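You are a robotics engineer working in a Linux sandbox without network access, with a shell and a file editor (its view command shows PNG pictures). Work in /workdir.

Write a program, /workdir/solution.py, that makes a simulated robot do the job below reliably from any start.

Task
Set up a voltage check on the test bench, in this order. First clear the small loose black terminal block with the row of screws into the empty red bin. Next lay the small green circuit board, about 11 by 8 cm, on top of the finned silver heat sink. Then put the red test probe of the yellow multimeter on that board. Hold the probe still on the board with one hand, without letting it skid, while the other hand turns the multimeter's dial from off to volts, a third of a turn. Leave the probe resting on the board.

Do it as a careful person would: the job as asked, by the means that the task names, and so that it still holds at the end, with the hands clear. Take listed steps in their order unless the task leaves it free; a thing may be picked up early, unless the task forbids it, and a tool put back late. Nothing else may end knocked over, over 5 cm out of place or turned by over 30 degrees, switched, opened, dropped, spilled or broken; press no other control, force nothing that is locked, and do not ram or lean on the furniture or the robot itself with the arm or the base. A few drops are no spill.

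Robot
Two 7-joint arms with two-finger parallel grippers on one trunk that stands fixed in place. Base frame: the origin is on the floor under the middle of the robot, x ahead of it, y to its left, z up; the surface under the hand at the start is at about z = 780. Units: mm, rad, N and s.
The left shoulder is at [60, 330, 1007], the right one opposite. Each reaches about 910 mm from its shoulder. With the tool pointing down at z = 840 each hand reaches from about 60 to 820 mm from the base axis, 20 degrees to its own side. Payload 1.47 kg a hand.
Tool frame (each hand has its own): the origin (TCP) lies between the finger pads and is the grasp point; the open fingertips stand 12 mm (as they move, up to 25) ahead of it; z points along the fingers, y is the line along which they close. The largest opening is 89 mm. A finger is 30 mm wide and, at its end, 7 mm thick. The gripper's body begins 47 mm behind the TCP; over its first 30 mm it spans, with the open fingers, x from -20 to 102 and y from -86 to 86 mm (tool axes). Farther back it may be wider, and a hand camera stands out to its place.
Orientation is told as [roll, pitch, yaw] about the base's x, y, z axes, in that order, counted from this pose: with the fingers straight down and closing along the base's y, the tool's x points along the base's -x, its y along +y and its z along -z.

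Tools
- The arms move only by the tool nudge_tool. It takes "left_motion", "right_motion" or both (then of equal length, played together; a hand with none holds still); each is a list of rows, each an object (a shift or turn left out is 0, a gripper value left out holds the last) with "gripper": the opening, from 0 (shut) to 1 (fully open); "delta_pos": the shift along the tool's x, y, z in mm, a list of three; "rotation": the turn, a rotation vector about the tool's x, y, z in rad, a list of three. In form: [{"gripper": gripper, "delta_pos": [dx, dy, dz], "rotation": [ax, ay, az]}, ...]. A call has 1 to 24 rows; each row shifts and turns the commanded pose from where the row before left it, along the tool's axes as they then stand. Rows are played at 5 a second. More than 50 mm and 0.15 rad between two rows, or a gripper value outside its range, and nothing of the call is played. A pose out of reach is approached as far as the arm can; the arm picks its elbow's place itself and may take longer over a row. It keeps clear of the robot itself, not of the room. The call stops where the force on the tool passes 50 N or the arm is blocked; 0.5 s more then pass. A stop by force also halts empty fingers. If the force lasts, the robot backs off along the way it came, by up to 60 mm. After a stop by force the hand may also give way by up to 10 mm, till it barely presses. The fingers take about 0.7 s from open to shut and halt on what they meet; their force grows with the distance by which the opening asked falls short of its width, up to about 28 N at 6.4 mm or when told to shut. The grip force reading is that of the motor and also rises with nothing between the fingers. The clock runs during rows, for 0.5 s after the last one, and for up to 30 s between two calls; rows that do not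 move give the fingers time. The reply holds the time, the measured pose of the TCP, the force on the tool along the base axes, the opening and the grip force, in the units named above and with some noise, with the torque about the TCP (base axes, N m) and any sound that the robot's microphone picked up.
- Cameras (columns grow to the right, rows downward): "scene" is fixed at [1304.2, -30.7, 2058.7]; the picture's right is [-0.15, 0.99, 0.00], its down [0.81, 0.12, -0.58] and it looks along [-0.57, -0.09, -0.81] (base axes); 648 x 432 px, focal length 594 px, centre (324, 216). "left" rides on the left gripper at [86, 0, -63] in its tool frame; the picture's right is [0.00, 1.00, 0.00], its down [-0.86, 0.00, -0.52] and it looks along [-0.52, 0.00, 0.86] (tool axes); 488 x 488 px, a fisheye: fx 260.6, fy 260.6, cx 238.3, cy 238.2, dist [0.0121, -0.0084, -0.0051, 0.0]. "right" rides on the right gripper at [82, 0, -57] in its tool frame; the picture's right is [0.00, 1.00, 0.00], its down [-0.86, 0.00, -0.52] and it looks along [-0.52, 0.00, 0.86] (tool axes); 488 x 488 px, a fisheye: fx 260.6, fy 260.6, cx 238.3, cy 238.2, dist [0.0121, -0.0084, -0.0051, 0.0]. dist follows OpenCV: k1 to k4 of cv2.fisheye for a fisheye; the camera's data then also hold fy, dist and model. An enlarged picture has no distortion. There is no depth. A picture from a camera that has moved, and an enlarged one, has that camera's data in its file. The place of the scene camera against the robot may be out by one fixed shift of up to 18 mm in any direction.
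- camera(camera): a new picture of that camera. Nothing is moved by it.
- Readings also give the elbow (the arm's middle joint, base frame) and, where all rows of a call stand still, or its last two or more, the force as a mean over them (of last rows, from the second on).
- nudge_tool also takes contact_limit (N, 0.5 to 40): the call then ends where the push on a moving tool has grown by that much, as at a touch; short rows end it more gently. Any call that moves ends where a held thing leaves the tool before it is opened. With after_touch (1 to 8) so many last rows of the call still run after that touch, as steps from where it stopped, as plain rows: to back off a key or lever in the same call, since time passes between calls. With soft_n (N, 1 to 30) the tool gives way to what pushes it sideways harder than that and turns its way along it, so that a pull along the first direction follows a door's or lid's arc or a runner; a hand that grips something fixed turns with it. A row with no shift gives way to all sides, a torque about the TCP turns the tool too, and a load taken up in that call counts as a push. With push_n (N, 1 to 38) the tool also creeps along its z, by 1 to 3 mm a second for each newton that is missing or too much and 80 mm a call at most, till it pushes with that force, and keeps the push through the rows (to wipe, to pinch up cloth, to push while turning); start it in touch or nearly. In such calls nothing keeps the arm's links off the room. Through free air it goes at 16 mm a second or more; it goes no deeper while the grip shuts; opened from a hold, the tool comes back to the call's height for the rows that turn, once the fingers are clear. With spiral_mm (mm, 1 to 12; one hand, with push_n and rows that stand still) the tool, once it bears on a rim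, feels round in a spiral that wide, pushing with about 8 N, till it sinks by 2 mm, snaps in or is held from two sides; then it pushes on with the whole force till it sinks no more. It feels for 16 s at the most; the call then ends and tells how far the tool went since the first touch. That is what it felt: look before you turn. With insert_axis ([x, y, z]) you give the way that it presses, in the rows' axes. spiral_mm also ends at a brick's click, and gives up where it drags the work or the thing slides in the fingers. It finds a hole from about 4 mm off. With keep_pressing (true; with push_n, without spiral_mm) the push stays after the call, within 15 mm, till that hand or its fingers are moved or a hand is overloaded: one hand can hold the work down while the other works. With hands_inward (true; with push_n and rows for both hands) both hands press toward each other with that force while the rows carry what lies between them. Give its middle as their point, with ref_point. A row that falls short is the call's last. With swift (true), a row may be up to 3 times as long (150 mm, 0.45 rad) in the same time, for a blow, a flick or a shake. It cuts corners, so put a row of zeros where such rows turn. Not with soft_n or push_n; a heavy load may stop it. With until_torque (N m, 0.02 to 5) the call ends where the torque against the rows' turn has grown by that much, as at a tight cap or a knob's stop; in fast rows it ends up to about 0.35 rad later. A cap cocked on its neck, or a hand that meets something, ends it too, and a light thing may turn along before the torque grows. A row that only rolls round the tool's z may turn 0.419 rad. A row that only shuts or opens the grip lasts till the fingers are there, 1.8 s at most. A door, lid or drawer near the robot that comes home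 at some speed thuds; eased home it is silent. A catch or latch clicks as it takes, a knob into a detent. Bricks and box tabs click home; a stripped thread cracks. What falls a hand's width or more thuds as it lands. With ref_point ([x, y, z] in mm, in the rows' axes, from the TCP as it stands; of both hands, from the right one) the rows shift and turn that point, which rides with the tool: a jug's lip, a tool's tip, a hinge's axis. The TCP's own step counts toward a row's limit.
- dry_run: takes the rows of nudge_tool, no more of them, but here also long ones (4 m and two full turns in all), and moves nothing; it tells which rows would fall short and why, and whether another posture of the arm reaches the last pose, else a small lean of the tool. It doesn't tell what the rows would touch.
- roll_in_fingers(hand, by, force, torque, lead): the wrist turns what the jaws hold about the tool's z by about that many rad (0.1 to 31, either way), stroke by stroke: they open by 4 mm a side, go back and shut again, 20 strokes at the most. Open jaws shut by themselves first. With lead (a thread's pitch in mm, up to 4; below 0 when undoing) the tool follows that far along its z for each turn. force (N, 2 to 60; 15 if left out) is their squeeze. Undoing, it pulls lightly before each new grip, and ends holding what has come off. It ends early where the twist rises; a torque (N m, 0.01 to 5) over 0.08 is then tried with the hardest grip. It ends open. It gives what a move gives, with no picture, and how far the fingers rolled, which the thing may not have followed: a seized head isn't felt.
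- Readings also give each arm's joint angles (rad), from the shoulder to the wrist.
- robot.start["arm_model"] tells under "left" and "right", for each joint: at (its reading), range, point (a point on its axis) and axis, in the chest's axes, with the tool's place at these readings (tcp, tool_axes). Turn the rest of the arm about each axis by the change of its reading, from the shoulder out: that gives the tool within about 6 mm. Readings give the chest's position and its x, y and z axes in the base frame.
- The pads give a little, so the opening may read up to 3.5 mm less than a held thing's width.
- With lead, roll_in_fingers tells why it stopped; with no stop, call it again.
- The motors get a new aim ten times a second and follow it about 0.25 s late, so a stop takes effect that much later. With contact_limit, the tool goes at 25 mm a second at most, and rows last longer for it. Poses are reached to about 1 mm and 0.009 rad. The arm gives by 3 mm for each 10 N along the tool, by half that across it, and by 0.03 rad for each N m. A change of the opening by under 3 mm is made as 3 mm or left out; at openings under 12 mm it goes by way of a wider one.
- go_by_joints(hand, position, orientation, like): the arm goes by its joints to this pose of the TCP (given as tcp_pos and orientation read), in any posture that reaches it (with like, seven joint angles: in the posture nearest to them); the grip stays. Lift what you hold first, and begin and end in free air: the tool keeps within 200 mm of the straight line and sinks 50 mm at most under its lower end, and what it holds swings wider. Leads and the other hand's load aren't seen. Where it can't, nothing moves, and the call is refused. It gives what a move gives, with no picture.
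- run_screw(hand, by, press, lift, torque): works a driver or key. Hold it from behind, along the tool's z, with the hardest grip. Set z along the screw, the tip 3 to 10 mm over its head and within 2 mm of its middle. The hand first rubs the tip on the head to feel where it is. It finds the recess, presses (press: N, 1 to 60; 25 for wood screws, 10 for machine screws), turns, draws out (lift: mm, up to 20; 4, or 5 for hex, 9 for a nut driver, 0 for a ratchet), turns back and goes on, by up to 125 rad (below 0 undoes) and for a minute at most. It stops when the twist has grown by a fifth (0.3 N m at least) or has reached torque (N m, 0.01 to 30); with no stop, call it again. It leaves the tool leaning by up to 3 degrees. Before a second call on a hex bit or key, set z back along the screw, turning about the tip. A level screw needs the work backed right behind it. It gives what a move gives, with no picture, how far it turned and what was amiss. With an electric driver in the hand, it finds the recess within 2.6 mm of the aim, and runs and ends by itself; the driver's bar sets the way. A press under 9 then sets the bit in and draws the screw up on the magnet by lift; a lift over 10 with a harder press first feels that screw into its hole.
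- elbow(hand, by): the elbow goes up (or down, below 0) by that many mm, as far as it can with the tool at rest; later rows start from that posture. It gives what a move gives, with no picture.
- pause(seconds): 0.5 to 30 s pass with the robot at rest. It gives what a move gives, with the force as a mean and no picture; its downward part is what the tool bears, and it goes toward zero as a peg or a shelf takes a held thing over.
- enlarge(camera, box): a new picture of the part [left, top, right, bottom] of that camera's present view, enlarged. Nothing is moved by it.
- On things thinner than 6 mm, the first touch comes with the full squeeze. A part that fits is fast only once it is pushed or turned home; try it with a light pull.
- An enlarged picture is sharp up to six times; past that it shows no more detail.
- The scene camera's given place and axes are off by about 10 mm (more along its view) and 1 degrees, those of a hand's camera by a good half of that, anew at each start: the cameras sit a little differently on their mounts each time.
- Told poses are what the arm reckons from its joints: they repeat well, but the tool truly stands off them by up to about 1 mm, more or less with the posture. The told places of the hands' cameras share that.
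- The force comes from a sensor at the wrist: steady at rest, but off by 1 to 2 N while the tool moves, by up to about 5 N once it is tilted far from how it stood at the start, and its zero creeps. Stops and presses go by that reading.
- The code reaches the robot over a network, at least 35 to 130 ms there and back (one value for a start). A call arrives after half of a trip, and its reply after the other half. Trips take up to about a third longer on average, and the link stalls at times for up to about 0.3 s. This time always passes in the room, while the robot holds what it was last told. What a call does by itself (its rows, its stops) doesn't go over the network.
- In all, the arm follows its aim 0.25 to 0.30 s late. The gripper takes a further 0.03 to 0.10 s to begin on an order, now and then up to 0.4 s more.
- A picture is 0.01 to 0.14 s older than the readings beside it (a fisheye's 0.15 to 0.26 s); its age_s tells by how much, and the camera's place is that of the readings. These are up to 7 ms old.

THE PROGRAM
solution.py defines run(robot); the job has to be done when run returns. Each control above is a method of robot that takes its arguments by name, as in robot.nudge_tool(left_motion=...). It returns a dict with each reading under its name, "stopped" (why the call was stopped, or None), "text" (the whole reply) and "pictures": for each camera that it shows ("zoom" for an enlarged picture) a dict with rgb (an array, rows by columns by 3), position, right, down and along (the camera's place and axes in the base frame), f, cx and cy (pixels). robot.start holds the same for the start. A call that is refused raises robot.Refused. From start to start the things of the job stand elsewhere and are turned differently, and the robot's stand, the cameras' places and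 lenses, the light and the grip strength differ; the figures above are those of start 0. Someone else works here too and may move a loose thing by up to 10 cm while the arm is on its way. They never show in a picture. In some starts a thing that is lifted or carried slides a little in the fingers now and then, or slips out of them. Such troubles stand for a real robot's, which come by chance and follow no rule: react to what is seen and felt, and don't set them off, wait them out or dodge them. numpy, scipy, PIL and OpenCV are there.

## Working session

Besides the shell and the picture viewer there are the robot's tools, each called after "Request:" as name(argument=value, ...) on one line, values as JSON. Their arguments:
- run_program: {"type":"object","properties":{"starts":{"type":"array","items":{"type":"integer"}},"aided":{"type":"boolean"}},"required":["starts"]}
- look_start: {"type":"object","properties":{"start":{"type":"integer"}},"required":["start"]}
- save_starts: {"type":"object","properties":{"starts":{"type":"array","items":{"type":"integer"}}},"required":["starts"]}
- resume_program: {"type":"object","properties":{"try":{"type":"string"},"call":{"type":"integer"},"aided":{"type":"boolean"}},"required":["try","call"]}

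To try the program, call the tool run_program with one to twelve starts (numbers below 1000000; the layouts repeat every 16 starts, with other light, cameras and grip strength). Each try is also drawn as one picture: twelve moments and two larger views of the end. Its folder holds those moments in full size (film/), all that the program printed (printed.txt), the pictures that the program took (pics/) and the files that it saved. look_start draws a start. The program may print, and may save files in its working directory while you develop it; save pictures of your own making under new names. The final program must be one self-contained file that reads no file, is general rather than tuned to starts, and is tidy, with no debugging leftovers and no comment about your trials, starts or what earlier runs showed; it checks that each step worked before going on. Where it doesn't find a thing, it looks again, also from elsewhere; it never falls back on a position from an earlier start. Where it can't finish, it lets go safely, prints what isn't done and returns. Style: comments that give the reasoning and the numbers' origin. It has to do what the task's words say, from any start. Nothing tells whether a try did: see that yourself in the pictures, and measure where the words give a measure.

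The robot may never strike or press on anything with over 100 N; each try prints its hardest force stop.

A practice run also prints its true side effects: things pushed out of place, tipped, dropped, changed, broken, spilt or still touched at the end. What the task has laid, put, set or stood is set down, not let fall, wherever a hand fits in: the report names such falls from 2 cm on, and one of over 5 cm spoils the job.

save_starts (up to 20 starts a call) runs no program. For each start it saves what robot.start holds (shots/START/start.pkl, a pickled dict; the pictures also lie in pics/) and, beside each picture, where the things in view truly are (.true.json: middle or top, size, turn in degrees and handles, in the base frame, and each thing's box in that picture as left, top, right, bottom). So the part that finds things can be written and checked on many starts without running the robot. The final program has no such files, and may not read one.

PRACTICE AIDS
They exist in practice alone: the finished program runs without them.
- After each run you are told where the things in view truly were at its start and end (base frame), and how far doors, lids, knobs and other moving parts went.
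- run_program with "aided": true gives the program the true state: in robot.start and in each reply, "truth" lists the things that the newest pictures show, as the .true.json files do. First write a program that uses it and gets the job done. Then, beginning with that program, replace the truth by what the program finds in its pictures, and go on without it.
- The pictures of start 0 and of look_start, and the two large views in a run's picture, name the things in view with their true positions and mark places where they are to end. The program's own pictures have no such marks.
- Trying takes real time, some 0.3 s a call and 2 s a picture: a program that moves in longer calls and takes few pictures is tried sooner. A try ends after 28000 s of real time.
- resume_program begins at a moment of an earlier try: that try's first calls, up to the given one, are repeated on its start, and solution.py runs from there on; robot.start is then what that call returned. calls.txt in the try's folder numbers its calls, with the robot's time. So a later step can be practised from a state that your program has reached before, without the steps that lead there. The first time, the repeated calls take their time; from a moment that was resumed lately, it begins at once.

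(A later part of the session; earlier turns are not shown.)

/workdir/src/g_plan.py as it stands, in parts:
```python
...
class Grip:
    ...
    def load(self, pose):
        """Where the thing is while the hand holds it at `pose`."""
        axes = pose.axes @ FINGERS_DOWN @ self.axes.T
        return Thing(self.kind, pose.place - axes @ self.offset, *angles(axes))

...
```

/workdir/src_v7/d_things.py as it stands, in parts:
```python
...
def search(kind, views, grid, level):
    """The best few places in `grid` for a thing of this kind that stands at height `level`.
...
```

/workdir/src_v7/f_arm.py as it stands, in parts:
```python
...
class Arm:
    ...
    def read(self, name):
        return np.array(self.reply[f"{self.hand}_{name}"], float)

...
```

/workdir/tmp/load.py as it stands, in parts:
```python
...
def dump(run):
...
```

Request:
run_program(starts=[412,413,414,415,424,428,440,444,419,423,427,422])

```text
start 412: the program ran to its end; ended at 221 s after 117 calls; force stops 0; side effects: none; picture: runs/041_start412/film.png
truly, at the start (base frame, mm): terminal block middle [692.0, -430.0, 792.0], turned -53.0 degrees; red reject bin top [502.0, -580.0, 784.0], turned 30.0 degrees; control board middle [620.0, -260.0, 790.0], turned 0.0 degrees; heat sink middle [445.0, -230.0, 798.0], turned -57.0 degrees; test probe middle [506.0, 32.0, 788.0], turned 12.0 degrees; multimeter dial middle [463.0, 221.0, 833.0], turned to 0.0 degrees (shut 0.0, open 240.0); load bank handwheel middle [540.0, 83.0, 828.0], turned to 0.0 degrees (shut 0.0, open 180.0); multimeter middle [478.0, 224.0, 800.0], turned -78.0 degrees; test probe middle [515.0, -76.0, 787.0], turned -85.0 degrees; bench breaker lever middle [650.0, 246.0, 877.0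], turned to 60.0 degrees (shut 0.0, open 60.0); probe lead middle [367.0, 119.0, 693.0]; parts bin middle [502.0, -580.0, 817.0], turned 30.0 degrees
truly, at the end (base frame, mm): terminal block middle [506.0, -580.0, 796.0], turned 0.0 degrees; red reject bin top [502.0, -580.0, 784.0], turned 30.0 degrees; control board middle [446.0, -232.0, 826.0], turned 33.0 degrees; heat sink middle [445.0, -230.0, 798.0], turned -57.0 degrees; test probe middle [447.0, -237.0, 843.0], turned -62.0 degrees; multimeter dial middle [463.0, 220.0, 833.0], turned to 119.1 degrees (shut 0.0, open 240.0); parts bin middle [502.0, -580.0, 817.0], turned 30.0 degrees; bench breaker lever middle [650.0, 246.0, 877.0], turned to 60.0 degrees (shut 0.0, open 60.0); multimeter middle [478.0, 222.0, 800.0], turned -79.0 degrees; load bank handwheel middle [540.0, 83.0, 828.0], turned to 0.0 degrees (shut 0.0, open 180.0); bit case middle [680.0, 505.0, 794.0], turned -85.0 degrees; probe lead middle [368.0, 114.0, 694.0]
truly, parts that move: multimeter dial turns from 0 (shut) to 240 (open) degrees: 0 at the start, 0 to 119.1 on the way, 119.1 at the end; load bank handwheel turns from 0 (shut) to 180 (open) degrees: 0 at the start, 0 to 0 on the way, 0 at the end; bench breaker lever turns from 0 (shut) to 60 (open) degrees: 60 at the start, 60 to 60 on the way, 60 at the end; meter box range dial turns from 0 (shut) to 240 (open) degrees: 0 at the start, 0 to 0 on the way, 0 at the end; meter box power switch turns from 0 (shut) to 60 (open) degrees: 60 at the start, 60 to 60 on the way, 60 at the end
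Done.

start 413: the program ran to its end; ended at 205 s after 116 calls; force stops 0; side effects: none; picture: runs/041_start413/film.png
truly, at the start (base frame, mm): terminal block middle [788.0, -346.0, 792.0], turned -81.0 degrees; red reject bin top [480.0, -482.0, 784.0], turned 139.0 degrees; control board middle [637.0, -252.0, 790.0], turned -160.0 degrees; heat sink middle [426.0, -169.0, 798.0], turned 158.0 degrees; test probe middle [436.0, -35.0, 787.0], turned 91.0 degrees; multimeter dial middle [463.0, 270.0, 833.0], turned to 0.0 degrees (shut 0.0, open 240.0); load bank handwheel middle [540.0, 133.0, 828.0], turned to 0.0 degrees (shut 0.0, open 180.0); test probe middle [514.0, -26.0, 787.0], turned -85.0 degrees; multimeter middle [478.0, 274.0, 800.0], turned -78.0 degrees; scope probe middle [618.0, -106.0, 787.0], turned -82.0 degrees; probe lead middle [367.0, 169.0, 693.0]; bench breaker lever middle [650.0, 296.0, 877.0], turned to 60.0 degrees (shut 0.0, open 60.0); parts bin middle [480.0, -482.0, 817.0], turned 139.0 degrees
truly, at the end (base frame, mm): terminal block middle [484.0, -483.0, 796.0], turned -131.0 degrees; red reject bin top [481.0, -482.0, 784.0], turned 139.0 degrees; control board middle [427.0, -170.0, 826.0], turned -111.0 degrees; heat sink middle [426.0, -169.0, 798.0], turned 158.0 degrees; test probe middle [429.0, -173.0, 843.0], turned -68.0 degrees; multimeter dial middle [462.0, 271.0, 833.0], turned to 118.7 degrees (shut 0.0, open 240.0); parts bin middle [481.0, -482.0, 817.0], turned 139.0 degrees; multimeter middle [477.0, 274.0, 800.0], turned -79.0 degrees; load bank handwheel middle [540.0, 133.0, 828.0], turned to 0.0 degrees (shut 0.0, open 180.0); bit case middle [680.0, 555.0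, 794.0], turned -85.0 degrees; probe lead middle [367.0, 168.0, 693.0]
truly, parts that move: multimeter dial turns from 0 (shut) to 240 (open) degrees: 0 at the start, 0 to 118.8 on the way, 118.7 at the end; load bank handwheel turns from 0 (shut) to 180 (open) degrees: 0 at the start, 0 to 0 on the way, 0 at the end; bench breaker lever turns from 0 (shut) to 60 (open) degrees: 60 at the start, 60 to 60 on the way, 60 at the end; meter box power switch turns from 0 (shut) to 60 (open) degrees: 60 at the start, 60 to 60 on the way, 60 at the end; meter box range dial turns from 0 (shut) to 240 (open) degrees: 0 at the start, 0 to 0 on the way, 0 at the end
Done.

start 414: the program ran to its end; ended at 212 s after 114 calls; force stops 0; side effects: none; picture: runs/041_start414/film.png
truly, at the start (base frame, mm): terminal block middle [487.0, -185.0, 792.0], turned 70.0 degrees; red reject bin top [479.0, -384.0, 784.0], turned 150.0 degrees; control board middle [632.0, -175.0, 790.0], turned 0.0 degrees; heat sink middle [392.0, -144.0, 798.0], turned 8.0 degrees; test probe middle [379.0, 17.0, 787.0], turned -121.0 degrees; multimeter dial middle [463.0, 320.0, 833.0], turned to 0.0 degrees (shut 0.0, open 240.0); load bank handwheel middle [540.0, 183.0, 828.0], turned to 0.0 degrees (shut 0.0, open 180.0); parts bin middle [479.0, -384.0, 817.0], turned 150.0 degrees; test probe middle [514.0, 24.0, 787.0], turned -85.0 degrees; multimeter middle [478.0, 324.0, 800.0], turned -78.0 degrees; scope probe middle [618.0, -56.0, 787.0], turned -82.0 degrees
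truly, at the end (base frame, mm): terminal block middle [475.0, -380.0, 796.0], turned 120.0 degrees; red reject bin top [479.0, -384.0, 784.0], turned 151.0 degrees; control board middle [392.0, -144.0, 826.0], turned -81.0 degrees; heat sink middle [392.0, -144.0, 798.0], turned 8.0 degrees; test probe middle [391.0, -149.0, 843.0], turned -75.0 degrees; multimeter dial middle [462.0, 319.0, 833.0], turned to 119.0 degrees (shut 0.0, open 240.0); multimeter middle [477.0, 322.0, 800.0], turned -79.0 degrees; bench breaker lever middle [650.0, 346.0, 877.0], turned to 60.0 degrees (shut 0.0, open 60.0); parts bin middle [479.0, -384.0, 817.0], turned 151.0 degrees; load bank handwheel middle [540.0, 183.0, 828.0], turned to 0.0 degrees (shut 0.0, open 180.0); probe lead middle [369.0, 217.0, 692.0]; test probe middle [514.0, 24.0, 787.0], turned -85.0 degrees; bit case middle [680.0, 605.0, 794.0], turned -85.0 degrees
truly, parts that move: multimeter dial turns from 0 (shut) to 240 (open) degrees: 0 at the start, 0 to 119.2 on the way, 119 at the end; load bank handwheel turns from 0 (shut) to 180 (open) degrees: 0 at the start, 0 to 0 on the way, 0 at the end; bench breaker lever turns from 0 (shut) to 60 (open) degrees: 60 at the start, 60 to 60 on the way, 60 at the end; meter box power switch turns from 0 (shut) to 60 (open) degrees: 60 at the start, 60 to 60 on the way, 60 at the end; meter box range dial turns from 0 (shut) to 240 (open) degrees: 0 at the start, 0 to 0 on the way, 0 at the end
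Done.

start 415: the program ran to its end; ended at 300 s after 160 calls; force stops 0; side effects: none; picture: runs/041_start415/film.png
truly, at the start (base frame, mm): terminal block middle [806.0, -494.0, 792.0], turned -132.0 degrees; red reject bin top [508.0, -536.0, 784.0], turned 124.0 degrees; control board middle [684.0, -317.0, 790.0], turned -15.0 degrees; heat sink middle [470.0, -293.0, 798.0], turned -94.0 degrees; test probe middle [466.0, -167.0, 787.0], turned -64.0 degrees; multimeter dial middle [513.0, 220.0, 833.0], turned to 0.0 degrees (shut 0.0, open 240.0); load bank handwheel middle [590.0, 83.0, 828.0], turned to 0.0 degrees (shut 0.0, open 180.0); multimeter middle [528.0, 224.0, 800.0], turned -78.0 degrees; test probe middle [564.0, -76.0, 787.0], turned -85.0 degrees; probe lead middle [417.0, 119.0, 693.0]; bench breaker lever middle [700.0, 246.0, 877.0], turned to 60.0 degrees (shut 0.0, open 60.0); parts bin middle [508.0, -536.0, 817.0], turned 124.0 degrees
truly, at the end (base frame, mm): terminal block middle [573.0, -529.0, 796.0], turned -142.0 degrees; red reject bin top [508.0, -536.0, 784.0], turned 124.0 degrees; control board middle [470.0, -292.0, 826.0], turned -4.0 degrees; heat sink middle [470.0, -293.0, 798.0], turned -94.0 degrees; test probe middle [472.0, -300.0, 843.0], turned -72.0 degrees; multimeter dial middle [511.0, 219.0, 833.0], turned to 119.8 degrees (shut 0.0, open 240.0); parts bin middle [508.0, -536.0, 817.0], turned 124.0 degrees; multimeter middle [526.0, 222.0, 800.0], turned -78.0 degrees; load bank handwheel middle [590.0, 83.0, 828.0], turned to 0.0 degrees (shut 0.0, open 180.0); bit case middle [730.0, 505.0, 794.0], turned -85.0 degrees; probe lead middle [417.0, 118.0, 692.0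]
truly, parts that move: multimeter dial turns from 0 (shut) to 240 (open) degrees: 0 at the start, 0 to 119.8 on the way, 119.8 at the end; load bank handwheel turns from 0 (shut) to 180 (open) degrees: 0 at the start, 0 to 0 on the way, 0 at the end; bench breaker lever turns from 0 (shut) to 60 (open) degrees: 60 at the start, 60 to 60 on the way, 60 at the end
Setback: something slipped from the right hand
Setback: something slipped from the right hand
Done.

start 424: the program ran to its end; ended at 233 s after 128 calls; force stops 0; side effects: none; picture: runs/041_start424/film.png
truly, at the start (base frame, mm): terminal block middle [770.0, -223.0, 792.0], turned -177.0 degrees; red reject bin top [534.0, -514.0, 784.0], turned -82.0 degrees; control board middle [620.0, -210.0, 790.0], turned 0.0 degrees; heat sink middle [419.0, -185.0, 798.0], turned -43.0 degrees; test probe middle [635.0, 176.0, 787.0], turned 94.0 degrees; multimeter dial middle [463.0, 270.0, 833.0], turned to 0.0 degrees (shut 0.0, open 240.0); load bank handwheel middle [540.0, 133.0, 828.0], turned to 0.0 degrees (shut 0.0, open 180.0); test probe middle [514.0, -26.0, 787.0], turned -85.0 degrees; multimeter middle [478.0, 274.0, 800.0], turned -78.0 degrees; bench breaker lever middle [650.0, 296.0, 877.0], turned to 60.0 degrees (shut 0.0, open 60.0); probe lead middle [400.0, 156.0, 705.0]; probe lead middle [368.0, 169.0, 693.0]; scope probe middle [618.0, -106.0, 787.0], turned -82.0 degrees
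truly, at the end (base frame, mm): terminal block middle [533.0, -518.0, 796.0], turned 128.0 degrees; red reject bin top [534.0, -514.0, 784.0], turned -82.0 degrees; control board middle [419.0, -187.0, 826.0], turned 47.0 degrees; heat sink middle [419.0, -185.0, 798.0], turned -43.0 degrees; test probe middle [423.0, -187.0, 843.0], turned 6.0 degrees; multimeter dial middle [463.0, 268.0, 833.0], turned to 119.4 degrees (shut 0.0, open 240.0); bench breaker lever middle [650.0, 296.0, 877.0], turned to 60.0 degrees (shut 0.0, open 60.0); parts bin middle [534.0, -514.0, 817.0], turned -82.0 degrees; multimeter middle [478.0, 271.0, 800.0], turned -78.0 degrees; load bank handwheel middle [540.0, 133.0, 828.0], turned to 0.0 degrees (shut 0.0, open 180.0); bit case middle [680.0, 555.0, 794.0], turned -85.0 degrees; probe lead middle [367.0, 168.0, 693.0]
truly, parts that move: multimeter dial turns from 0 (shut) to 240 (open) degrees: 0 at the start, 0 to 119.4 on the way, 119.4 at the end; load bank handwheel turns from 0 (shut) to 180 (open) degrees: 0 at the start, 0 to 0 on the way, 0 at the end; bench breaker lever turns from 0 (shut) to 60 (open) degrees: 60 at the start, 60 to 60 on the way, 60 at the end; meter box power switch turns from 0 (shut) to 60 (open) degrees: 60 at the start, 60 to 60 on the way, 60 at the end
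Setback: the terminal block isn't seen where it was
Done.

start 428: the program ran to its end; ended at 223 s after 128 calls; force stops 0; side effects: none; picture: runs/041_start428/film.png
truly, at the start (base frame, mm): terminal block middle [692.0, -430.0, 792.0], turned -53.0 degrees; red reject bin top [502.0, -580.0, 784.0], turned 30.0 degrees; control board middle [620.0, -260.0, 790.0], turned 0.0 degrees; heat sink middle [445.0, -230.0, 798.0], turned -57.0 degrees; test probe middle [506.0, 32.0, 788.0], turned 12.0 degrees; multimeter dial middle [463.0, 220.0, 833.0], turned to 0.0 degrees (shut 0.0, open 240.0); load bank handwheel middle [540.0, 83.0, 828.0], turned to 0.0 degrees (shut 0.0, open 180.0); test probe middle [515.0, -76.0, 787.0], turned -85.0 degrees; multimeter middle [478.0, 224.0, 800.0], turned -78.0 degrees
truly, at the end (base frame, mm): terminal block middle [507.0, -579.0, 796.0], turned 0.0 degrees; red reject bin top [503.0, -581.0, 784.0], turned 30.0 degrees; control board middle [446.0, -231.0, 826.0], turned 34.0 degrees; heat sink middle [445.0, -230.0, 798.0], turned -57.0 degrees; test probe middle [449.0, -237.0, 843.0], turned -61.0 degrees; multimeter dial middle [463.0, 222.0, 833.0], turned to 119.9 degrees (shut 0.0, open 240.0); parts bin middle [503.0, -581.0, 817.0], turned 30.0 degrees; bench breaker lever middle [650.0, 246.0, 877.0], turned to 60.0 degrees (shut 0.0, open 60.0); multimeter middle [478.0, 225.0, 800.0], turned -78.0 degrees; load bank handwheel middle [540.0, 83.0, 828.0], turned to 0.0 degrees (shut 0.0, open 180.0); bit case middle [680.0, 505.0, 794.0], turned -85.0 degrees; probe lead middle [364.0, 109.0, 695.0]
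truly, parts that move: multimeter dial turns from 0 (shut) to 240 (open) degrees: 0 at the start, 0 to 120 on the way, 119.9 at the end; load bank handwheel turns from 0 (shut) to 180 (open) degrees: 0 at the start, 0 to 0 on the way, 0 at the end; bench breaker lever turns from 0 (shut) to 60 (open) degrees: 60 at the start, 60 to 60 on the way, 60 at the end; meter box range dial turns from 0 (shut) to 240 (open) degrees: 0 at the start, 0 to 0 on the way, 0 at the end; meter box power switch turns from 0 (shut) to 60 (open) degrees: 60 at the start, 60 to 60 on the way, 60 at the end
Setback: the circuit board isn't seen where it was
Done.

start 440: the program ran to its end; ended at 250 s after 128 calls; force stops 0; side effects: none; picture: runs/041_start440/film.png
truly, at the start (base frame, mm): terminal block middle [770.0, -223.0, 792.0], turned -177.0 degrees; red reject bin top [534.0, -514.0, 784.0], turned -82.0 degrees; control board middle [620.0, -210.0, 790.0], turned 0.0 degrees; heat sink middle [419.0, -185.0, 798.0], turned -43.0 degrees; test probe middle [635.0, 176.0, 787.0], turned 94.0 degrees; multimeter dial middle [463.0, 270.0, 833.0], turned to 0.0 degrees (shut 0.0, open 240.0); load bank handwheel middle [540.0, 133.0, 828.0], turned to 0.0 degrees (shut 0.0, open 180.0); multimeter middle [478.0, 274.0, 800.0], turned -78.0 degrees; parts bin middle [534.0, -514.0, 817.0], turned -82.0 degrees; test probe middle [514.0, -26.0, 787.0], turned -85.0 degrees
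truly, at the end (base frame, mm): terminal block middle [534.0, -518.0, 796.0], turned 97.0 degrees; red reject bin top [534.0, -514.0, 784.0], turned -82.0 degrees; control board middle [420.0, -188.0, 826.0], turned 47.0 degrees; heat sink middle [419.0, -185.0, 798.0], turned -43.0 degrees; test probe middle [419.0, -196.0, 843.0], turned -61.0 degrees; multimeter dial middle [462.0, 270.0, 833.0], turned to 120.1 degrees (shut 0.0, open 240.0); bench breaker lever middle [650.0, 296.0, 877.0], turned to 60.0 degrees (shut 0.0, open 60.0); multimeter middle [477.0, 273.0, 800.0], turned -78.0 degrees; parts bin middle [534.0, -514.0, 817.0], turned -82.0 degrees; load bank handwheel middle [540.0, 133.0, 828.0], turned to 0.0 degrees (shut 0.0, open 180.0); bit case middle [680.0, 555.0, 794.0], turned -85.0 degrees; probe lead middle [367.0, 168.0, 693.0]
truly, parts that move: multimeter dial turns from 0 (shut) to 240 (open) degrees: 0 at the start, 0 to 120.1 on the way, 120.1 at the end; load bank handwheel turns from 0 (shut) to 180 (open) degrees: 0 at the start, 0 to 0 on the way, 0 at the end; bench breaker lever turns from 0 (shut) to 60 (open) degrees: 60 at the start, 60 to 60 on the way, 60 at the end; meter box range dial turns from 0 (shut) to 240 (open) degrees: 0 at the start, 0 to 0 on the way, 0 at the end; meter box power switch turns from 0 (shut) to 60 (open) degrees: 60 at the start, 60 to 60 on the way, 60 at the end
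Done.

start 444: the program ran to its end; ended at 209 s after 116 calls; force stops 0; side effects: none; picture: runs/041_start444/film.png
truly, at the start (base frame, mm): terminal block middle [692.0, -430.0, 792.0], turned -53.0 degrees; red reject bin top [502.0, -580.0, 784.0], turned 30.0 degrees; control board middle [620.0, -260.0, 790.0], turned 0.0 degrees; heat sink middle [445.0, -230.0, 798.0], turned -57.0 degrees; test probe middle [506.0, 32.0, 788.0], turned 12.0 degrees; multimeter dial middle [463.0, 220.0, 833.0], turned to 0.0 degrees (shut 0.0, open 240.0); load bank handwheel middle [540.0, 83.0, 828.0], turned to 0.0 degrees (shut 0.0, open 180.0); multimeter middle [478.0, 224.0, 800.0], turned -78.0 degrees; test probe middle [515.0, -76.0, 787.0], turned -85.0 degrees; bench breaker lever middle [650.0, 246.0, 877.0], turned to 60.0 degrees (shut 0.0, open 60.0); probe lead middle [367.0, 119.0, 693.0]; scope probe middle [618.0, -156.0, 787.0], turned -82.0 degrees
truly, at the end (base frame, mm): terminal block middle [507.0, -578.0, 796.0], turned 0.0 degrees; red reject bin top [502.0, -580.0, 784.0], turned 30.0 degrees; control board middle [445.0, -231.0, 826.0], turned 33.0 degrees; heat sink middle [445.0, -230.0, 798.0], turned -57.0 degrees; test probe middle [446.0, -239.0, 843.0], turned -59.0 degrees; multimeter dial middle [462.0, 222.0, 833.0], turned to 118.5 degrees (shut 0.0, open 240.0); parts bin middle [502.0, -580.0, 817.0], turned 30.0 degrees; multimeter middle [477.0, 224.0, 800.0], turned -79.0 degrees; load bank handwheel middle [540.0, 83.0, 828.0], turned to 0.0 degrees (shut 0.0, open 180.0); bit case middle [680.0, 505.0, 794.0], turned -85.0 degrees; probe lead middle [369.0, 116.0, 693.0]
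truly, parts that move: multimeter dial turns from 0 (shut) to 240 (open) degrees: 0 at the start, 0 to 118.6 on the way, 118.5 at the end; load bank handwheel turns from 0 (shut) to 180 (open) degrees: 0 at the start, 0 to 0 on the way, 0 at the end; bench breaker lever turns from 0 (shut) to 60 (open) degrees: 60 at the start, 60 to 60 on the way, 60 at the end; circuit breaker lever turns from 0 (shut) to 50 (open) degrees: -0 at the start, -0 to -0 on the way, -0 at the end
Done.

start 419: the program ran to its end; ended at 221 s after 117 calls; force stops 0; side effects: none; picture: runs/041_start419/film.png
truly, at the start (base frame, mm): terminal block middle [779.0, -365.0, 792.0], turned -11.0 degrees; red reject bin top [545.0, -496.0, 784.0], turned 70.0 degrees; control board middle [640.0, -217.0, 790.0], turned -2.0 degrees; heat sink middle [459.0, -196.0, 798.0], turned -105.0 degrees; test probe middle [686.0, 130.0, 787.0], turned 20.0 degrees; multimeter dial middle [463.0, 270.0, 833.0], turned to 0.0 degrees (shut 0.0, open 240.0); load bank handwheel middle [540.0, 133.0, 828.0], turned to 0.0 degrees (shut 0.0, open 180.0); multimeter middle [478.0, 274.0, 800.0], turned -78.0 degrees; test probe middle [514.0, -26.0, 787.0], turned -85.0 degrees; bench breaker lever middle [650.0, 296.0, 877.0], turned to 60.0 degrees (shut 0.0, open 60.0); parts bin middle [545.0, -496.0, 817.0], turned 70.0 degrees
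truly, at the end (base frame, mm): terminal block middle [547.0, -492.0, 796.0], turned 70.0 degrees; red reject bin top [545.0, -496.0, 784.0], turned 70.0 degrees; control board middle [458.0, -194.0, 826.0], turned -15.0 degrees; heat sink middle [459.0, -196.0, 798.0], turned -105.0 degrees; test probe middle [465.0, -201.0, 843.0], turned -65.0 degrees; multimeter dial middle [464.0, 271.0, 833.0], turned to 118.8 degrees (shut 0.0, open 240.0); bench breaker lever middle [650.0, 296.0, 877.0], turned to 60.0 degrees (shut 0.0, open 60.0); multimeter middle [479.0, 273.0, 800.0], turned -79.0 degrees; parts bin middle [545.0, -496.0, 817.0], turned 70.0 degrees; load bank handwheel middle [540.0, 133.0, 828.0], turned to 0.0 degrees (shut 0.0, open 180.0); probe lead middle [368.0, 168.0, 693.0]
truly, parts that move: multimeter dial turns from 0 (shut) to 240 (open) degrees: 0 at the start, 0 to 119.1 on the way, 118.8 at the end; load bank handwheel turns from 0 (shut) to 180 (open) degrees: 0 at the start, 0 to 0 on the way, 0 at the end; bench breaker lever turns from 0 (shut) to 60 (open) degrees: 60 at the start, 60 to 60 on the way, 60 at the end; meter box range dial turns from 0 (shut) to 240 (open) degrees: 0 at the start, 0 to 0 on the way, 0 at the end; meter box power switch turns from 0 (shut) to 60 (open) degrees: 60 at the start, 60 to 60 on the way, 60 at the end
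Done.

start 423: the program ran to its end; ended at 214 s after 116 calls; force stops 0; side effects: none; picture: runs/041_start423/film.png
truly, at the start (base frame, mm): terminal block middle [572.0, -349.0, 792.0], turned 3.0 degrees; red reject bin top [456.0, -554.0, 784.0], turned 43.0 degrees; control board middle [620.0, -260.0, 790.0], turned 0.0 degrees; heat sink middle [439.0, -221.0, 798.0], turned 159.0 degrees; test probe middle [711.0, 79.0, 787.0], turned 34.0 degrees; multimeter dial middle [463.0, 220.0, 833.0], turned to 0.0 degrees (shut 0.0, open 240.0); load bank handwheel middle [540.0, 83.0, 828.0], turned to 0.0 degrees (shut 0.0, open 180.0); test probe middle [514.0, -76.0, 787.0], turned -85.0 degrees; multimeter middle [478.0, 224.0, 800.0], turned -78.0 degrees; probe lead middle [401.0, 99.0, 705.0]; bench breaker lever middle [650.0, 246.0, 877.0], turned to 60.0 degrees (shut 0.0, open 60.0); probe lead middle [368.0, 119.0, 693.0]; scope probe middle [618.0, -156.0, 787.0], turned -82.0 degrees
truly, at the end (base frame, mm): terminal block middle [454.0, -558.0, 796.0], turned -46.0 degrees; red reject bin top [456.0, -554.0, 784.0], turned 43.0 degrees; control board middle [440.0, -223.0, 826.0], turned 68.0 degrees; heat sink middle [439.0, -221.0, 798.0], turned 159.0 degrees; test probe middle [446.0, -231.0, 843.0], turned -65.0 degrees; multimeter dial middle [464.0, 220.0, 833.0], turned to 120.1 degrees (shut 0.0, open 240.0); parts bin middle [456.0, -554.0, 817.0], turned 43.0 degrees; multimeter middle [479.0, 223.0, 800.0], turned -79.0 degrees; load bank handwheel middle [540.0, 83.0, 828.0], turned to 0.0 degrees (shut 0.0, open 180.0); bit case middle [680.0, 505.0, 794.0], turned -85.0 degrees; probe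 lead middle [367.0, 118.0, 693.0]
truly, parts that move: multimeter dial turns from 0 (shut) to 240 (open) degrees: 0 at the start, 0 to 120.2 on the way, 120.1 at the end; load bank handwheel turns from 0 (shut) to 180 (open) degrees: 0 at the start, 0 to 0 on the way, 0 at the end; bench breaker lever turns from 0 (shut) to 60 (open) degrees: 60 at the start, 60 to 60 on the way, 60 at the end; meter box range dial turns from 0 (shut) to 240 (open) degrees: 0 at the start, 0 to 0 on the way, 0 at the end; meter box power switch turns from 0 (shut) to 60 (open) degrees: 60 at the start, 60 to 60 on the way, 60 at the end
Done.

start 427: the program ran to its end; ended at 203 s after 123 calls; force stops 0; side effects: none; picture: runs/041_start427/film.png
truly, at the start (base frame, mm): terminal block middle [821.0, -322.0, 792.0], turned -115.0 degrees; red reject bin top [636.0, -532.0, 784.0], turned -132.0 degrees; control board middle [641.0, -296.0, 790.0], turned -60.0 degrees; heat sink middle [449.0, -240.0, 798.0], turned 130.0 degrees; test probe middle [493.0, 58.0, 787.0], turned -44.0 degrees; multimeter dial middle [513.0, 270.0, 833.0], turned to 0.0 degrees (shut 0.0, open 240.0); test probe middle [564.0, -26.0, 787.0], turned -85.0 degrees; scope probe middle [668.0, -106.0, 787.0], turned -82.0 degrees; load bank handwheel middle [590.0, 133.0, 828.0], turned to 0.0 degrees (shut 0.0, open 180.0)
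truly, at the end (base frame, mm): terminal block middle [633.0, -534.0, 796.0], turned -43.0 degrees; red reject bin top [636.0, -532.0, 784.0], turned -132.0 degrees; control board middle [448.0, -243.0, 826.0], turned -140.0 degrees; heat sink middle [449.0, -240.0, 798.0], turned 130.0 degrees; test probe middle [447.0, -244.0, 843.0], turned -61.0 degrees; multimeter dial middle [510.0, 269.0, 833.0], turned to 118.6 degrees (shut 0.0, open 240.0); multimeter middle [525.0, 272.0, 800.0], turned -79.0 degrees; bench breaker lever middle [700.0, 296.0, 877.0], turned to 60.0 degrees (shut 0.0, open 60.0); parts bin middle [636.0, -532.0, 817.0], turned -132.0 degrees; load bank handwheel middle [590.0, 133.0, 828.0], turned to 0.0 degrees (shut 0.0, open 180.0); probe lead middle [415.0, 167.0, 690.0]; bit case middle [730.0, 555.0, 794.0], turned -85.0 degrees
truly, parts that move: multimeter dial turns from 0 (shut) to 240 (open) degrees: 0 at the start, 0 to 118.7 on the way, 118.6 at the end; load bank handwheel turns from 0 (shut) to 180 (open) degrees: 0 at the start, 0 to 0 on the way, 0 at the end; bench breaker lever turns from 0 (shut) to 60 (open) degrees: 60 at the start, 60 to 60 on the way, 60 at the end
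Setback: the circuit board isn't seen where it was
Done.

start 422: the program ran to its end; ended at 209 s after 123 calls; force stops 0; side effects: none; picture: runs/041_start422/film.png
truly, at the start (base frame, mm): terminal block middle [768.0, -433.0, 792.0], turned -123.0 degrees; red reject bin top [502.0, -472.0, 784.0], turned 133.0 degrees; control board middle [741.0, -173.0, 790.0], turned -178.0 degrees; heat sink middle [500.0, -147.0, 798.0], turned 0.0 degrees; test probe middle [394.0, -5.0, 787.0], turned -179.0 degrees; multimeter dial middle [463.0, 271.0, 833.0], turned to 0.0 degrees (shut 0.0, open 240.0); load bank handwheel middle [540.0, 133.0, 828.0], turned to 0.0 degrees (shut 0.0, open 180.0); test probe middle [514.0, -26.0, 787.0], turned -85.0 degrees; multimeter middle [478.0, 274.0, 800.0], turned -78.0 degrees; bench breaker lever middle [650.0, 296.0, 877.0], turned to 60.0 degrees (shut 0.0, open 60.0); parts bin middle [502.0, -472.0, 817.0], turned 133.0 degrees; probe lead middle [367.0, 169.0, 693.0]
truly, at the end (base frame, mm): terminal block middle [508.0, -472.0, 796.0], turned -137.0 degrees; red reject bin top [502.0, -472.0, 784.0], turned 133.0 degrees; control board middle [501.0, -150.0, 826.0], turned -90.0 degrees; heat sink middle [500.0, -147.0, 798.0], turned 0.0 degrees; test probe middle [503.0, -149.0, 843.0], turned -55.0 degrees; multimeter dial middle [463.0, 270.0, 833.0], turned to 118.1 degrees (shut 0.0, open 240.0); parts bin middle [502.0, -472.0, 817.0], turned 133.0 degrees; bench breaker lever middle [650.0, 296.0, 877.0], turned to 60.0 degrees (shut 0.0, open 60.0); multimeter middle [478.0, 272.0, 800.0], turned -80.0 degrees; load bank handwheel middle [540.0, 133.0, 828.0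], turned to 0.0 degrees (shut 0.0, open 180.0); bit case middle [680.0, 555.0, 794.0], turned -85.0 degrees; probe lead middle [368.0, 168.0, 693.0]
truly, parts that move: multimeter dial turns from 0 (shut) to 240 (open) degrees: 0 at the start, 0 to 118.3 on the way, 118.1 at the end; load bank handwheel turns from 0 (shut) to 180 (open) degrees: 0 at the start, 0 to 0 on the way, 0 at the end; bench breaker lever turns from 0 (shut) to 60 (open) degrees: 60 at the start, 60 to 60 on the way, 60 at the end; meter box power switch turns from 0 (shut) to 60 (open) degrees: 60 at the start, 60 to 60 on the way, 60 at the end; meter box range dial turns from 0 (shut) to 240 (open) degrees: 0 at the start, 0 to 0 on the way, 0 at the end
Setback: the circuit board isn't seen where it was
Done.
```

View /workdir/runs/041_start415/film.png

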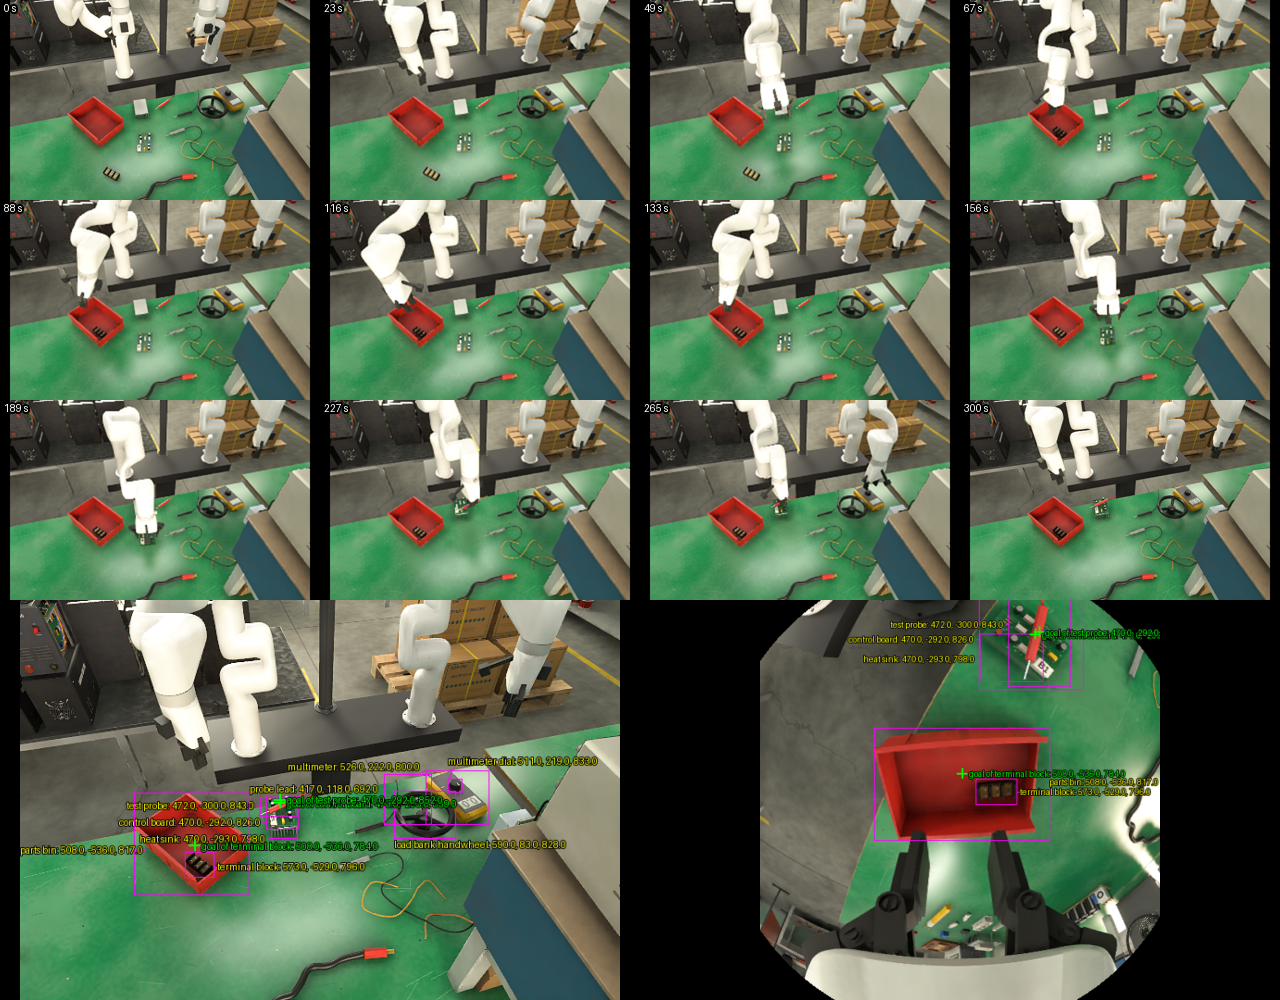

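```bash
cd /workdir && python3 - <<'EOF'
import glob,re,pickle,numpy as np
out=[]
for f in sorted(glob.glob('runs/0[23]*/dump.pkl')):
    if int(f[5:8])<24: continue
    log=open(f.replace('dump.pkl','log.txt')).read().splitlines()
    idx=[i for i,l in enumerate(log) if 'probe_is_held' in l]
    if not idx: continue
    def tr(l):
        m=re.search(r'TRUE \[(.*?)\] (-?\d+)',l); return np.array(eval(m.group(1))),int(m.group(2))
    b=[l for l in log[:idx[0]] if 'find [probe' in l and 'TRUE' in l]; a=[l for l in log[idx[-1]:] if 'find [probe' in l and 'TRUE' in l]
    if a and b:
        (p,h),(q,k)=tr(b[-1]),tr(a[0]); out.append((np.linalg.norm(p-q),abs(h-k),f[5:-9]))
d=np.array([o[:2] for o in out]); print(len(out),'shift mm',np.percentile(d[:,0],[50,90,100]).round(1),'turn',np.percentile(d[:,1],[50,90,100])); print(sorted(out)[-4:])
EOF
for r in runs/038_* runs/041_*; do echo "$r $(tr '\n' '|' < $r/printed.txt)"; done | grep Setback
```

```text
52 shift mm [1.  3.1 9.5] turn [ 0.  1. 13.]
[(np.float64(3.605551275463989), 5, '024_start153'), (np.float64(5.830951894845301), 3, '025_start162'), (np.float64(6.324555320336759), 2, '030_start322'), (np.float64(9.486832980505138), 13, '025_start168')]
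runs/038_start400 Setback: something slipped from the right hand|Done.|
runs/038_start405 Setback: something slipped from the right hand|Setback: the terminal block isn't seen where it was|Done.|
runs/038_start407 Setback: something slipped from the right hand|Setback: something slipped from the right hand|Done.|
runs/038_start409 Setback: the circuit board isn't seen where it was|Done.|
runs/038_start410 Setback: something slipped from the right hand|Setback: the terminal block doesn't come to rest at the height it should|Done.|
runs/041_start415 Setback: something slipped from the right hand|Setback: something slipped from the right hand|Done.|
runs/041_start422 Setback: the circuit board isn't seen where it was|Done.|
runs/041_start424 Setback: the terminal block isn't seen where it was|Done.|
runs/041_start427 Setback: the circuit board isn't seen where it was|Done.|
runs/041_start428 Setback: the circuit board isn't seen where it was|Done.|
```

```bash
cd /workdir && python3 - <<'EOF'
import glob,re,pickle,numpy as np
for r in ('025_start168','030_start322','025_start162','024_start153'):
    log=open(f'runs/{r}/log.txt').read().splitlines()
    idx=[i for i,l in enumerate(log) if 'probe_is_held' in l]
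    i0=max(i for i,l in enumerate(log[:idx[0]]) if 'find [probe' in l); n0=int(re.search(r'#(\d+)',log[i0]).group(1))
    L,V=pickle.load(open(f'runs/{r}/dump.pkl','rb'))
    print('==',r)
    for l in log[i0:]:
        if 'picture' not in l and 'unfold' not in l: print('  ',l[:150])
    print([(v['n'],v['hand'][0],v['truth']['test probe']['centre'],v['truth']['test probe']['yaw']) for v in V if v['n']>=n0])
EOF
```

```text
== 025_start168
    222.7 #118 find [probe right] -> probe(413,-174,836,-62 m0.83 s1.00) TRUE [419, -188, 843] -62
    225.9 #120 confirm [probe right] -> True probe(413,-175,836,-62 m0.70 s1.00)
    229.8 #122 feel [(413,-175,863.8,118,-0) 4] -> False right at (412,-174,863.0,118,0) o35.9 F[0.1 0.1 0. ] j3=0.2
    231.6 #123 set_fingers [0] -> None right at (412,-174,863.0,118,0) o13.3 F[ 0.1  0.  -0.1] j3=0.2
    231.6 #124 off_centre 0.00
    235.6 #126 probe_is_held [] -> True 
    240.5 #128 find [multimeter left] -> multimeter(478,275,780,13 m0.68 s1.00) TRUE [478, 274, 800] -78
    240.5 #129 read_dial [] -> [dial(464,272,822,132 m0.00 s0.00) 119.5] 
    242.3 #130 probe_is_held [] -> True 
    244.2 #132 confirm [multimeter left] -> True multimeter(478,274,780,13 m0.59 s0.96)
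    248.7 #134 feel [(463,271,849.9,177,-0) 4] -> False left at (464,272,849.2,178,0) o60.8 F[0.4 0.2 0.4] j3=0.1
    250.3 #135 set_fingers [0] -> None left at (463,272,849.4,178,0) o37.4 F[0.  1.1 0.2] j3=0.1
    255.5 #137 set_fingers [61] -> None left at (463,272,849.7,58,1) o61.2 F[0.3 0.2 0. ] j3=0.0
    260.3 #139 find [multimeter left] -> multimeter(478,276,780,12 m0.66 s1.00) TRUE [478, 275, 800] -79
    260.3 #140 read_dial [] -> [dial(463,273,822,13 m0.00 s0.00) 0.5] 
    262.1 #141 probe_is_held [] -> True 
    264.7 #143 set_fingers [36] -> None right at (412,-174,861.5,118,0) o35.9 F[0.  0.  0.1] j3=0.2
    267.4 #146 find [probe right] -> probe(412,-166,836,-48 m0.83 s1.00) TRUE [422, -179, 843] -49
[(118, 'r', [419.0, -188.0, 843.0], -62.0), (120, 'r', [419.0, -188.0, 843.0], -62.0), (124, 'r', [420.0, -188.0, 843.0], -62.0), (128, 'l', [420.0, -188.0, 843.0], -62.0), (129, 'l', [420.0, -188.0, 843.0], -62.0), (132, 'l', [420.0, -188.0, 843.0], -62.0), (139, 'l', [420.0, -188.0, 843.0], -62.0), (140, 'l', [420.0, -188.0, 843.0], -62.0), (146, 'r', [422.0, -179.0, 843.0], -49.0)]
== 030_start322
    472.9 #239 find [probe right] -> probe(545,-84,836,-54 m0.76 s1.00) TRUE [553, -95, 843] -54
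    476.1 #241 confirm [probe right] -> True probe(548,-87,836,-55 m0.69 s1.00)
    479.8 #243 feel [(548,-87,863.8,-55,-0) 4] -> False right at (548,-87,863.2,-55,-0) o36.0 F[ 0.1  0.4 -0.4] j3=-0.4
    481.4 #244 set_fingers [0] -> None right at (548,-87,863.3,-55,0) o13.1 F[ 0.2  0.4 -0.4] j3=-0.4
    481.4 #245 bare_share 0.00
    485.2 #247 probe_is_held [right] -> True 
    490.3 #249 find [multimeter left] -> multimeter(527,325,780,13 m0.65 s1.00) TRUE [528, 324, 800] -78
    490.3 #250 read_dial [left] -> [dial(512,321,822,133 m0.00 s0.00) 120.0] 
    491.9 #251 probe_is_held [right] -> True 
    493.7 #253 confirm [multimeter left] -> True multimeter(527,325,780,12 m0.62 s1.00)
    498.1 #255 feel [(513,322,849.9,-167,-0) 4] -> False left at (513,321,850.4,-167,-0) o60.8 F[0.1 0.1 0. ] j3=0.0
    499.7 #256 set_fingers [0] -> None left at (513,321,850.7,-167,-0) o39.2 F[-0.3  0.5  0.1] j3=0.0
    504.8 #258 set_fingers [61] -> None left at (513,322,850.6,72,0) o61.1 F[0.5 0.  0. ] j3=0.2
    509.3 #260 find [multimeter left] -> multimeter(527,326,780,12 m0.64 s1.00) TRUE [528, 325, 800] -79
    509.3 #261 read_dial [left] -> [dial(512,323,822,12 m0.00 s0.00) 0.1] 
    510.9 #262 probe_is_held [right] -> True 
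    513.7 #264 set_fingers [36] -> None right at (548,-88,861.2,-55,0) o36.0 F[ 0.1  0.4 -0.5] j3=-0.4
    516.3 #267 find [probe right] -> probe(539,-86,836,-52 m0.75 s1.00) TRUE [547, -97, 843] -52
[(239, 'r', [553.0, -95.0, 843.0], -54.0), (241, 'r', [553.0, -95.0, 843.0], -54.0), (245, 'r', [554.0, -94.0, 843.0], -54.0), (249, 'l', [554.0, -94.0, 843.0], -55.0), (250, 'l', [554.0, -94.0, 843.0], -55.0), (253, 'l', [554.0, -94.0, 843.0], -55.0), (260, 'l', [554.0, -94.0, 843.0], -55.0), (261, 'l', [554.0, -94.0, 843.0], -55.0), (267, 'r', [547.0, -97.0, 843.0], -52.0)]
== 025_start162
    169.4 #93 find [probe right] -> probe(547,-96,836,-56 m0.83 s1.00) TRUE [554, -105, 843] -55
    172.6 #95 confirm [probe right] -> True probe(549,-99,836,-55 m0.69 s1.00)
    176.4 #97 feel [(549,-99,863.8,-55,-0) 4] -> False right at (549,-98,863.7,-55,-0) o36.0 F[-0.1  0.3 -0.5] j3=-0.1
    177.9 #98 set_fingers [0] -> None right at (549,-98,863.7,-55,-0) o13.3 F[ 0.   0.4 -0.4] j3=-0.1
    177.9 #99 off_centre 0.00
    181.7 #101 probe_is_held [] -> True 
    186.8 #103 find [multimeter left] -> multimeter(527,322,780,12 m0.64 s1.00) TRUE [528, 324, 800] -78
    186.8 #104 read_dial [] -> [dial(513,319,822,132 m0.00 s0.00) 119.7] 
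    188.5 #105 probe_is_held [] -> True 
    190.5 #107 confirm [multimeter left] -> True multimeter(527,322,780,12 m0.58 s0.98)
    194.9 #109 feel [(513,319,849.9,177,-0) 4] -> False left at (513,318,850.5,177,0) o60.8 F[-0.2  0.  -0.2] j3=0.0
    196.5 #110 set_fingers [0] -> None left at (513,319,851.0,177,0) o37.5 F[-0.4  1.   2.3] j3=0.0
    201.9 #112 set_fingers [61] -> None left at (514,318,851.0,57,0) o61.1 F[-0.3  0.1  0.1] j3=0.1
    206.7 #114 find [multimeter left] -> multimeter(526,319,780,11 m0.64 s1.00) TRUE [527, 321, 800] -79
    206.7 #115 read_dial [] -> [dial(512,316,822,12 m0.00 s0.00) 0.8] 
    208.4 #116 probe_is_held [] -> True 
    211.4 #118 set_fingers [36] -> None right at (547,-98,861.5,-55,0) o36.0 F[ 0.2  0.5 -0.5] j3=-0.1
    213.9 #121 find [probe right] -> probe(544,-91,836,-52 m0.85 s1.00) TRUE [551, -100, 843] -52
[(93, 'r', [554.0, -105.0, 843.0], -55.0), (95, 'r', [554.0, -105.0, 843.0], -55.0), (99, 'r', [554.0, -105.0, 843.0], -55.0), (103, 'l', [555.0, -105.0, 843.0], -55.0), (104, 'l', [555.0, -105.0, 843.0], -55.0), (107, 'l', [556.0, -105.0, 843.0], -55.0), (114, 'l', [556.0, -105.0, 843.0], -55.0), (115, 'l', [556.0, -105.0, 843.0], -55.0), (121, 'r', [551.0, -100.0, 843.0], -52.0)]
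== 024_start153
    184.6 #96 find [probe right] -> probe(437,-60,836,-69 m0.83 s1.00) TRUE [441, -73, 843] -70
    187.4 #98 confirm [probe right] -> True probe(437,-61,836,-70 m0.69 s1.00)
    191.3 #100 feel [(437,-61,863.8,110,-0) 4] -> False right at (437,-61,862.9,110,0) o36.0 F[-0.3  0.1  0. ] j3=-0.2
    192.9 #101 set_fingers [0] -> None right at (437,-61,863.1,110,0) o13.2 F[-0.3  0.1  0.3] j3=-0.2
    196.6 #103 probe_is_held [] -> True 
    201.9 #105 find [multimeter left] -> multimeter(527,322,780,12 m0.63 s1.00) TRUE [528, 324, 800] -78
    201.9 #106 read_dial [] -> [dial(512,319,822,132 m0.00 s0.00) 120.0] 
    203.7 #107 probe_is_held [] -> True 
    206.5 #109 confirm [multimeter left] -> True multimeter(528,322,780,12 m0.44 s0.95)
    210.9 #111 feel [(512,319,849.9,-108,-0) 4] -> False left at (513,319,849.4,-108,0) o60.8 F[0.1 0.1 0. ] j3=0.0
    212.3 #112 set_fingers [0] -> None left at (512,319,849.3,-108,0) o39.2 F[-0.5  0.1 -0.2] j3=0.0
    218.0 #114 set_fingers [61] -> None left at (513,319,849.3,132,0) o61.6 F[ 0.   0.  -0.1] j3=0.2
    221.3 #116 find [multimeter left] -> multimeter(528,319,780,11 m0.63 s1.00) TRUE [529, 321, 800] -79
    221.3 #117 read_dial [] -> [dial(514,316,822,11 m0.00 s0.00) 0.1] 
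    223.0 #118 probe_is_held [] -> True 
    225.7 #120 set_fingers [36] -> None right at (437,-62,861.9,110,0) o36.0 F[-0.3  0.3 -0.4] j3=-0.2
    228.3 #123 find [probe right] -> probe(437,-59,836,-65 m0.83 s1.00) TRUE [443, -70, 843] -65
[(96, 'r', [441.0, -73.0, 843.0], -70.0), (98, 'r', [441.0, -73.0, 843.0], -70.0), (105, 'l', [441.0, -72.0, 843.0], -70.0), (106, 'l', [441.0, -72.0, 843.0], -70.0), (109, 'l', [441.0, -72.0, 843.0], -70.0), (116, 'l', [441.0, -73.0, 843.0], -70.0), (117, 'l', [441.0, -73.0, 843.0], -70.0), (123, 'r', [443.0, -70.0, 843.0], -65.0)]
```

```bash
cd /workdir && cmp solution.py runs/041_start422/solution.py && cmp solution.py runs/038_start400/solution.py && echo same; grep -n -i -E "truth|open\(|pickle|imread|imwrite|debug|trial|\bstart [0-9]|earlier run|TODO|sleep|print\(" solution.py; awk 'length>120' solution.py | wc -l; python3 - <<'EOF'
import ast
t=ast.parse(open('/workdir/solution.py').read())
names=[n.id for n in ast.walk(t) if isinstance(n,ast.Name)and isinstance(n.ctx,ast.Load)]+[n.attr for n in ast.walk(t) if isinstance(n,ast.Attribute)]
defs=[n.name for n in ast.walk(t) if isinstance(n,(ast.FunctionDef,ast.ClassDef))]+[a.asname or a.name for n in ast.walk(t) if isinstance(n,(ast.Import,ast.ImportFrom)) for a in n.names]+[x.id for n in t.body if isinstance(n,ast.Assign) for x in ast.walk(n.targets[0]) if isinstance(x,ast.Name)]
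print('unused:',[d for d in defs if d not in names and not d.startswith('__')])
EOF
```

```text
same
1743:                print("Setback:", setback)
1755:        print(f"Stopped: {reason!r}")
1761:            print(f"The {arm.hand} hand isn't home: {reason}")
1762:    print("Not done: " + "; ".join(name for name, _ in job.to_do()) if job.to_do() else "Done.")
0
unused: ['run']
```

```bash
cd /workdir && cmp solution.py tmp/final_v7.py && echo identical && python -m py_compile solution.py && echo compiles && wc -l solution.py && grep -nE "open\(|pickle|truth|imwrite|np\.load|np\.save" solution.py | head
```

```text
identical
compiles
1762 solution.py
```

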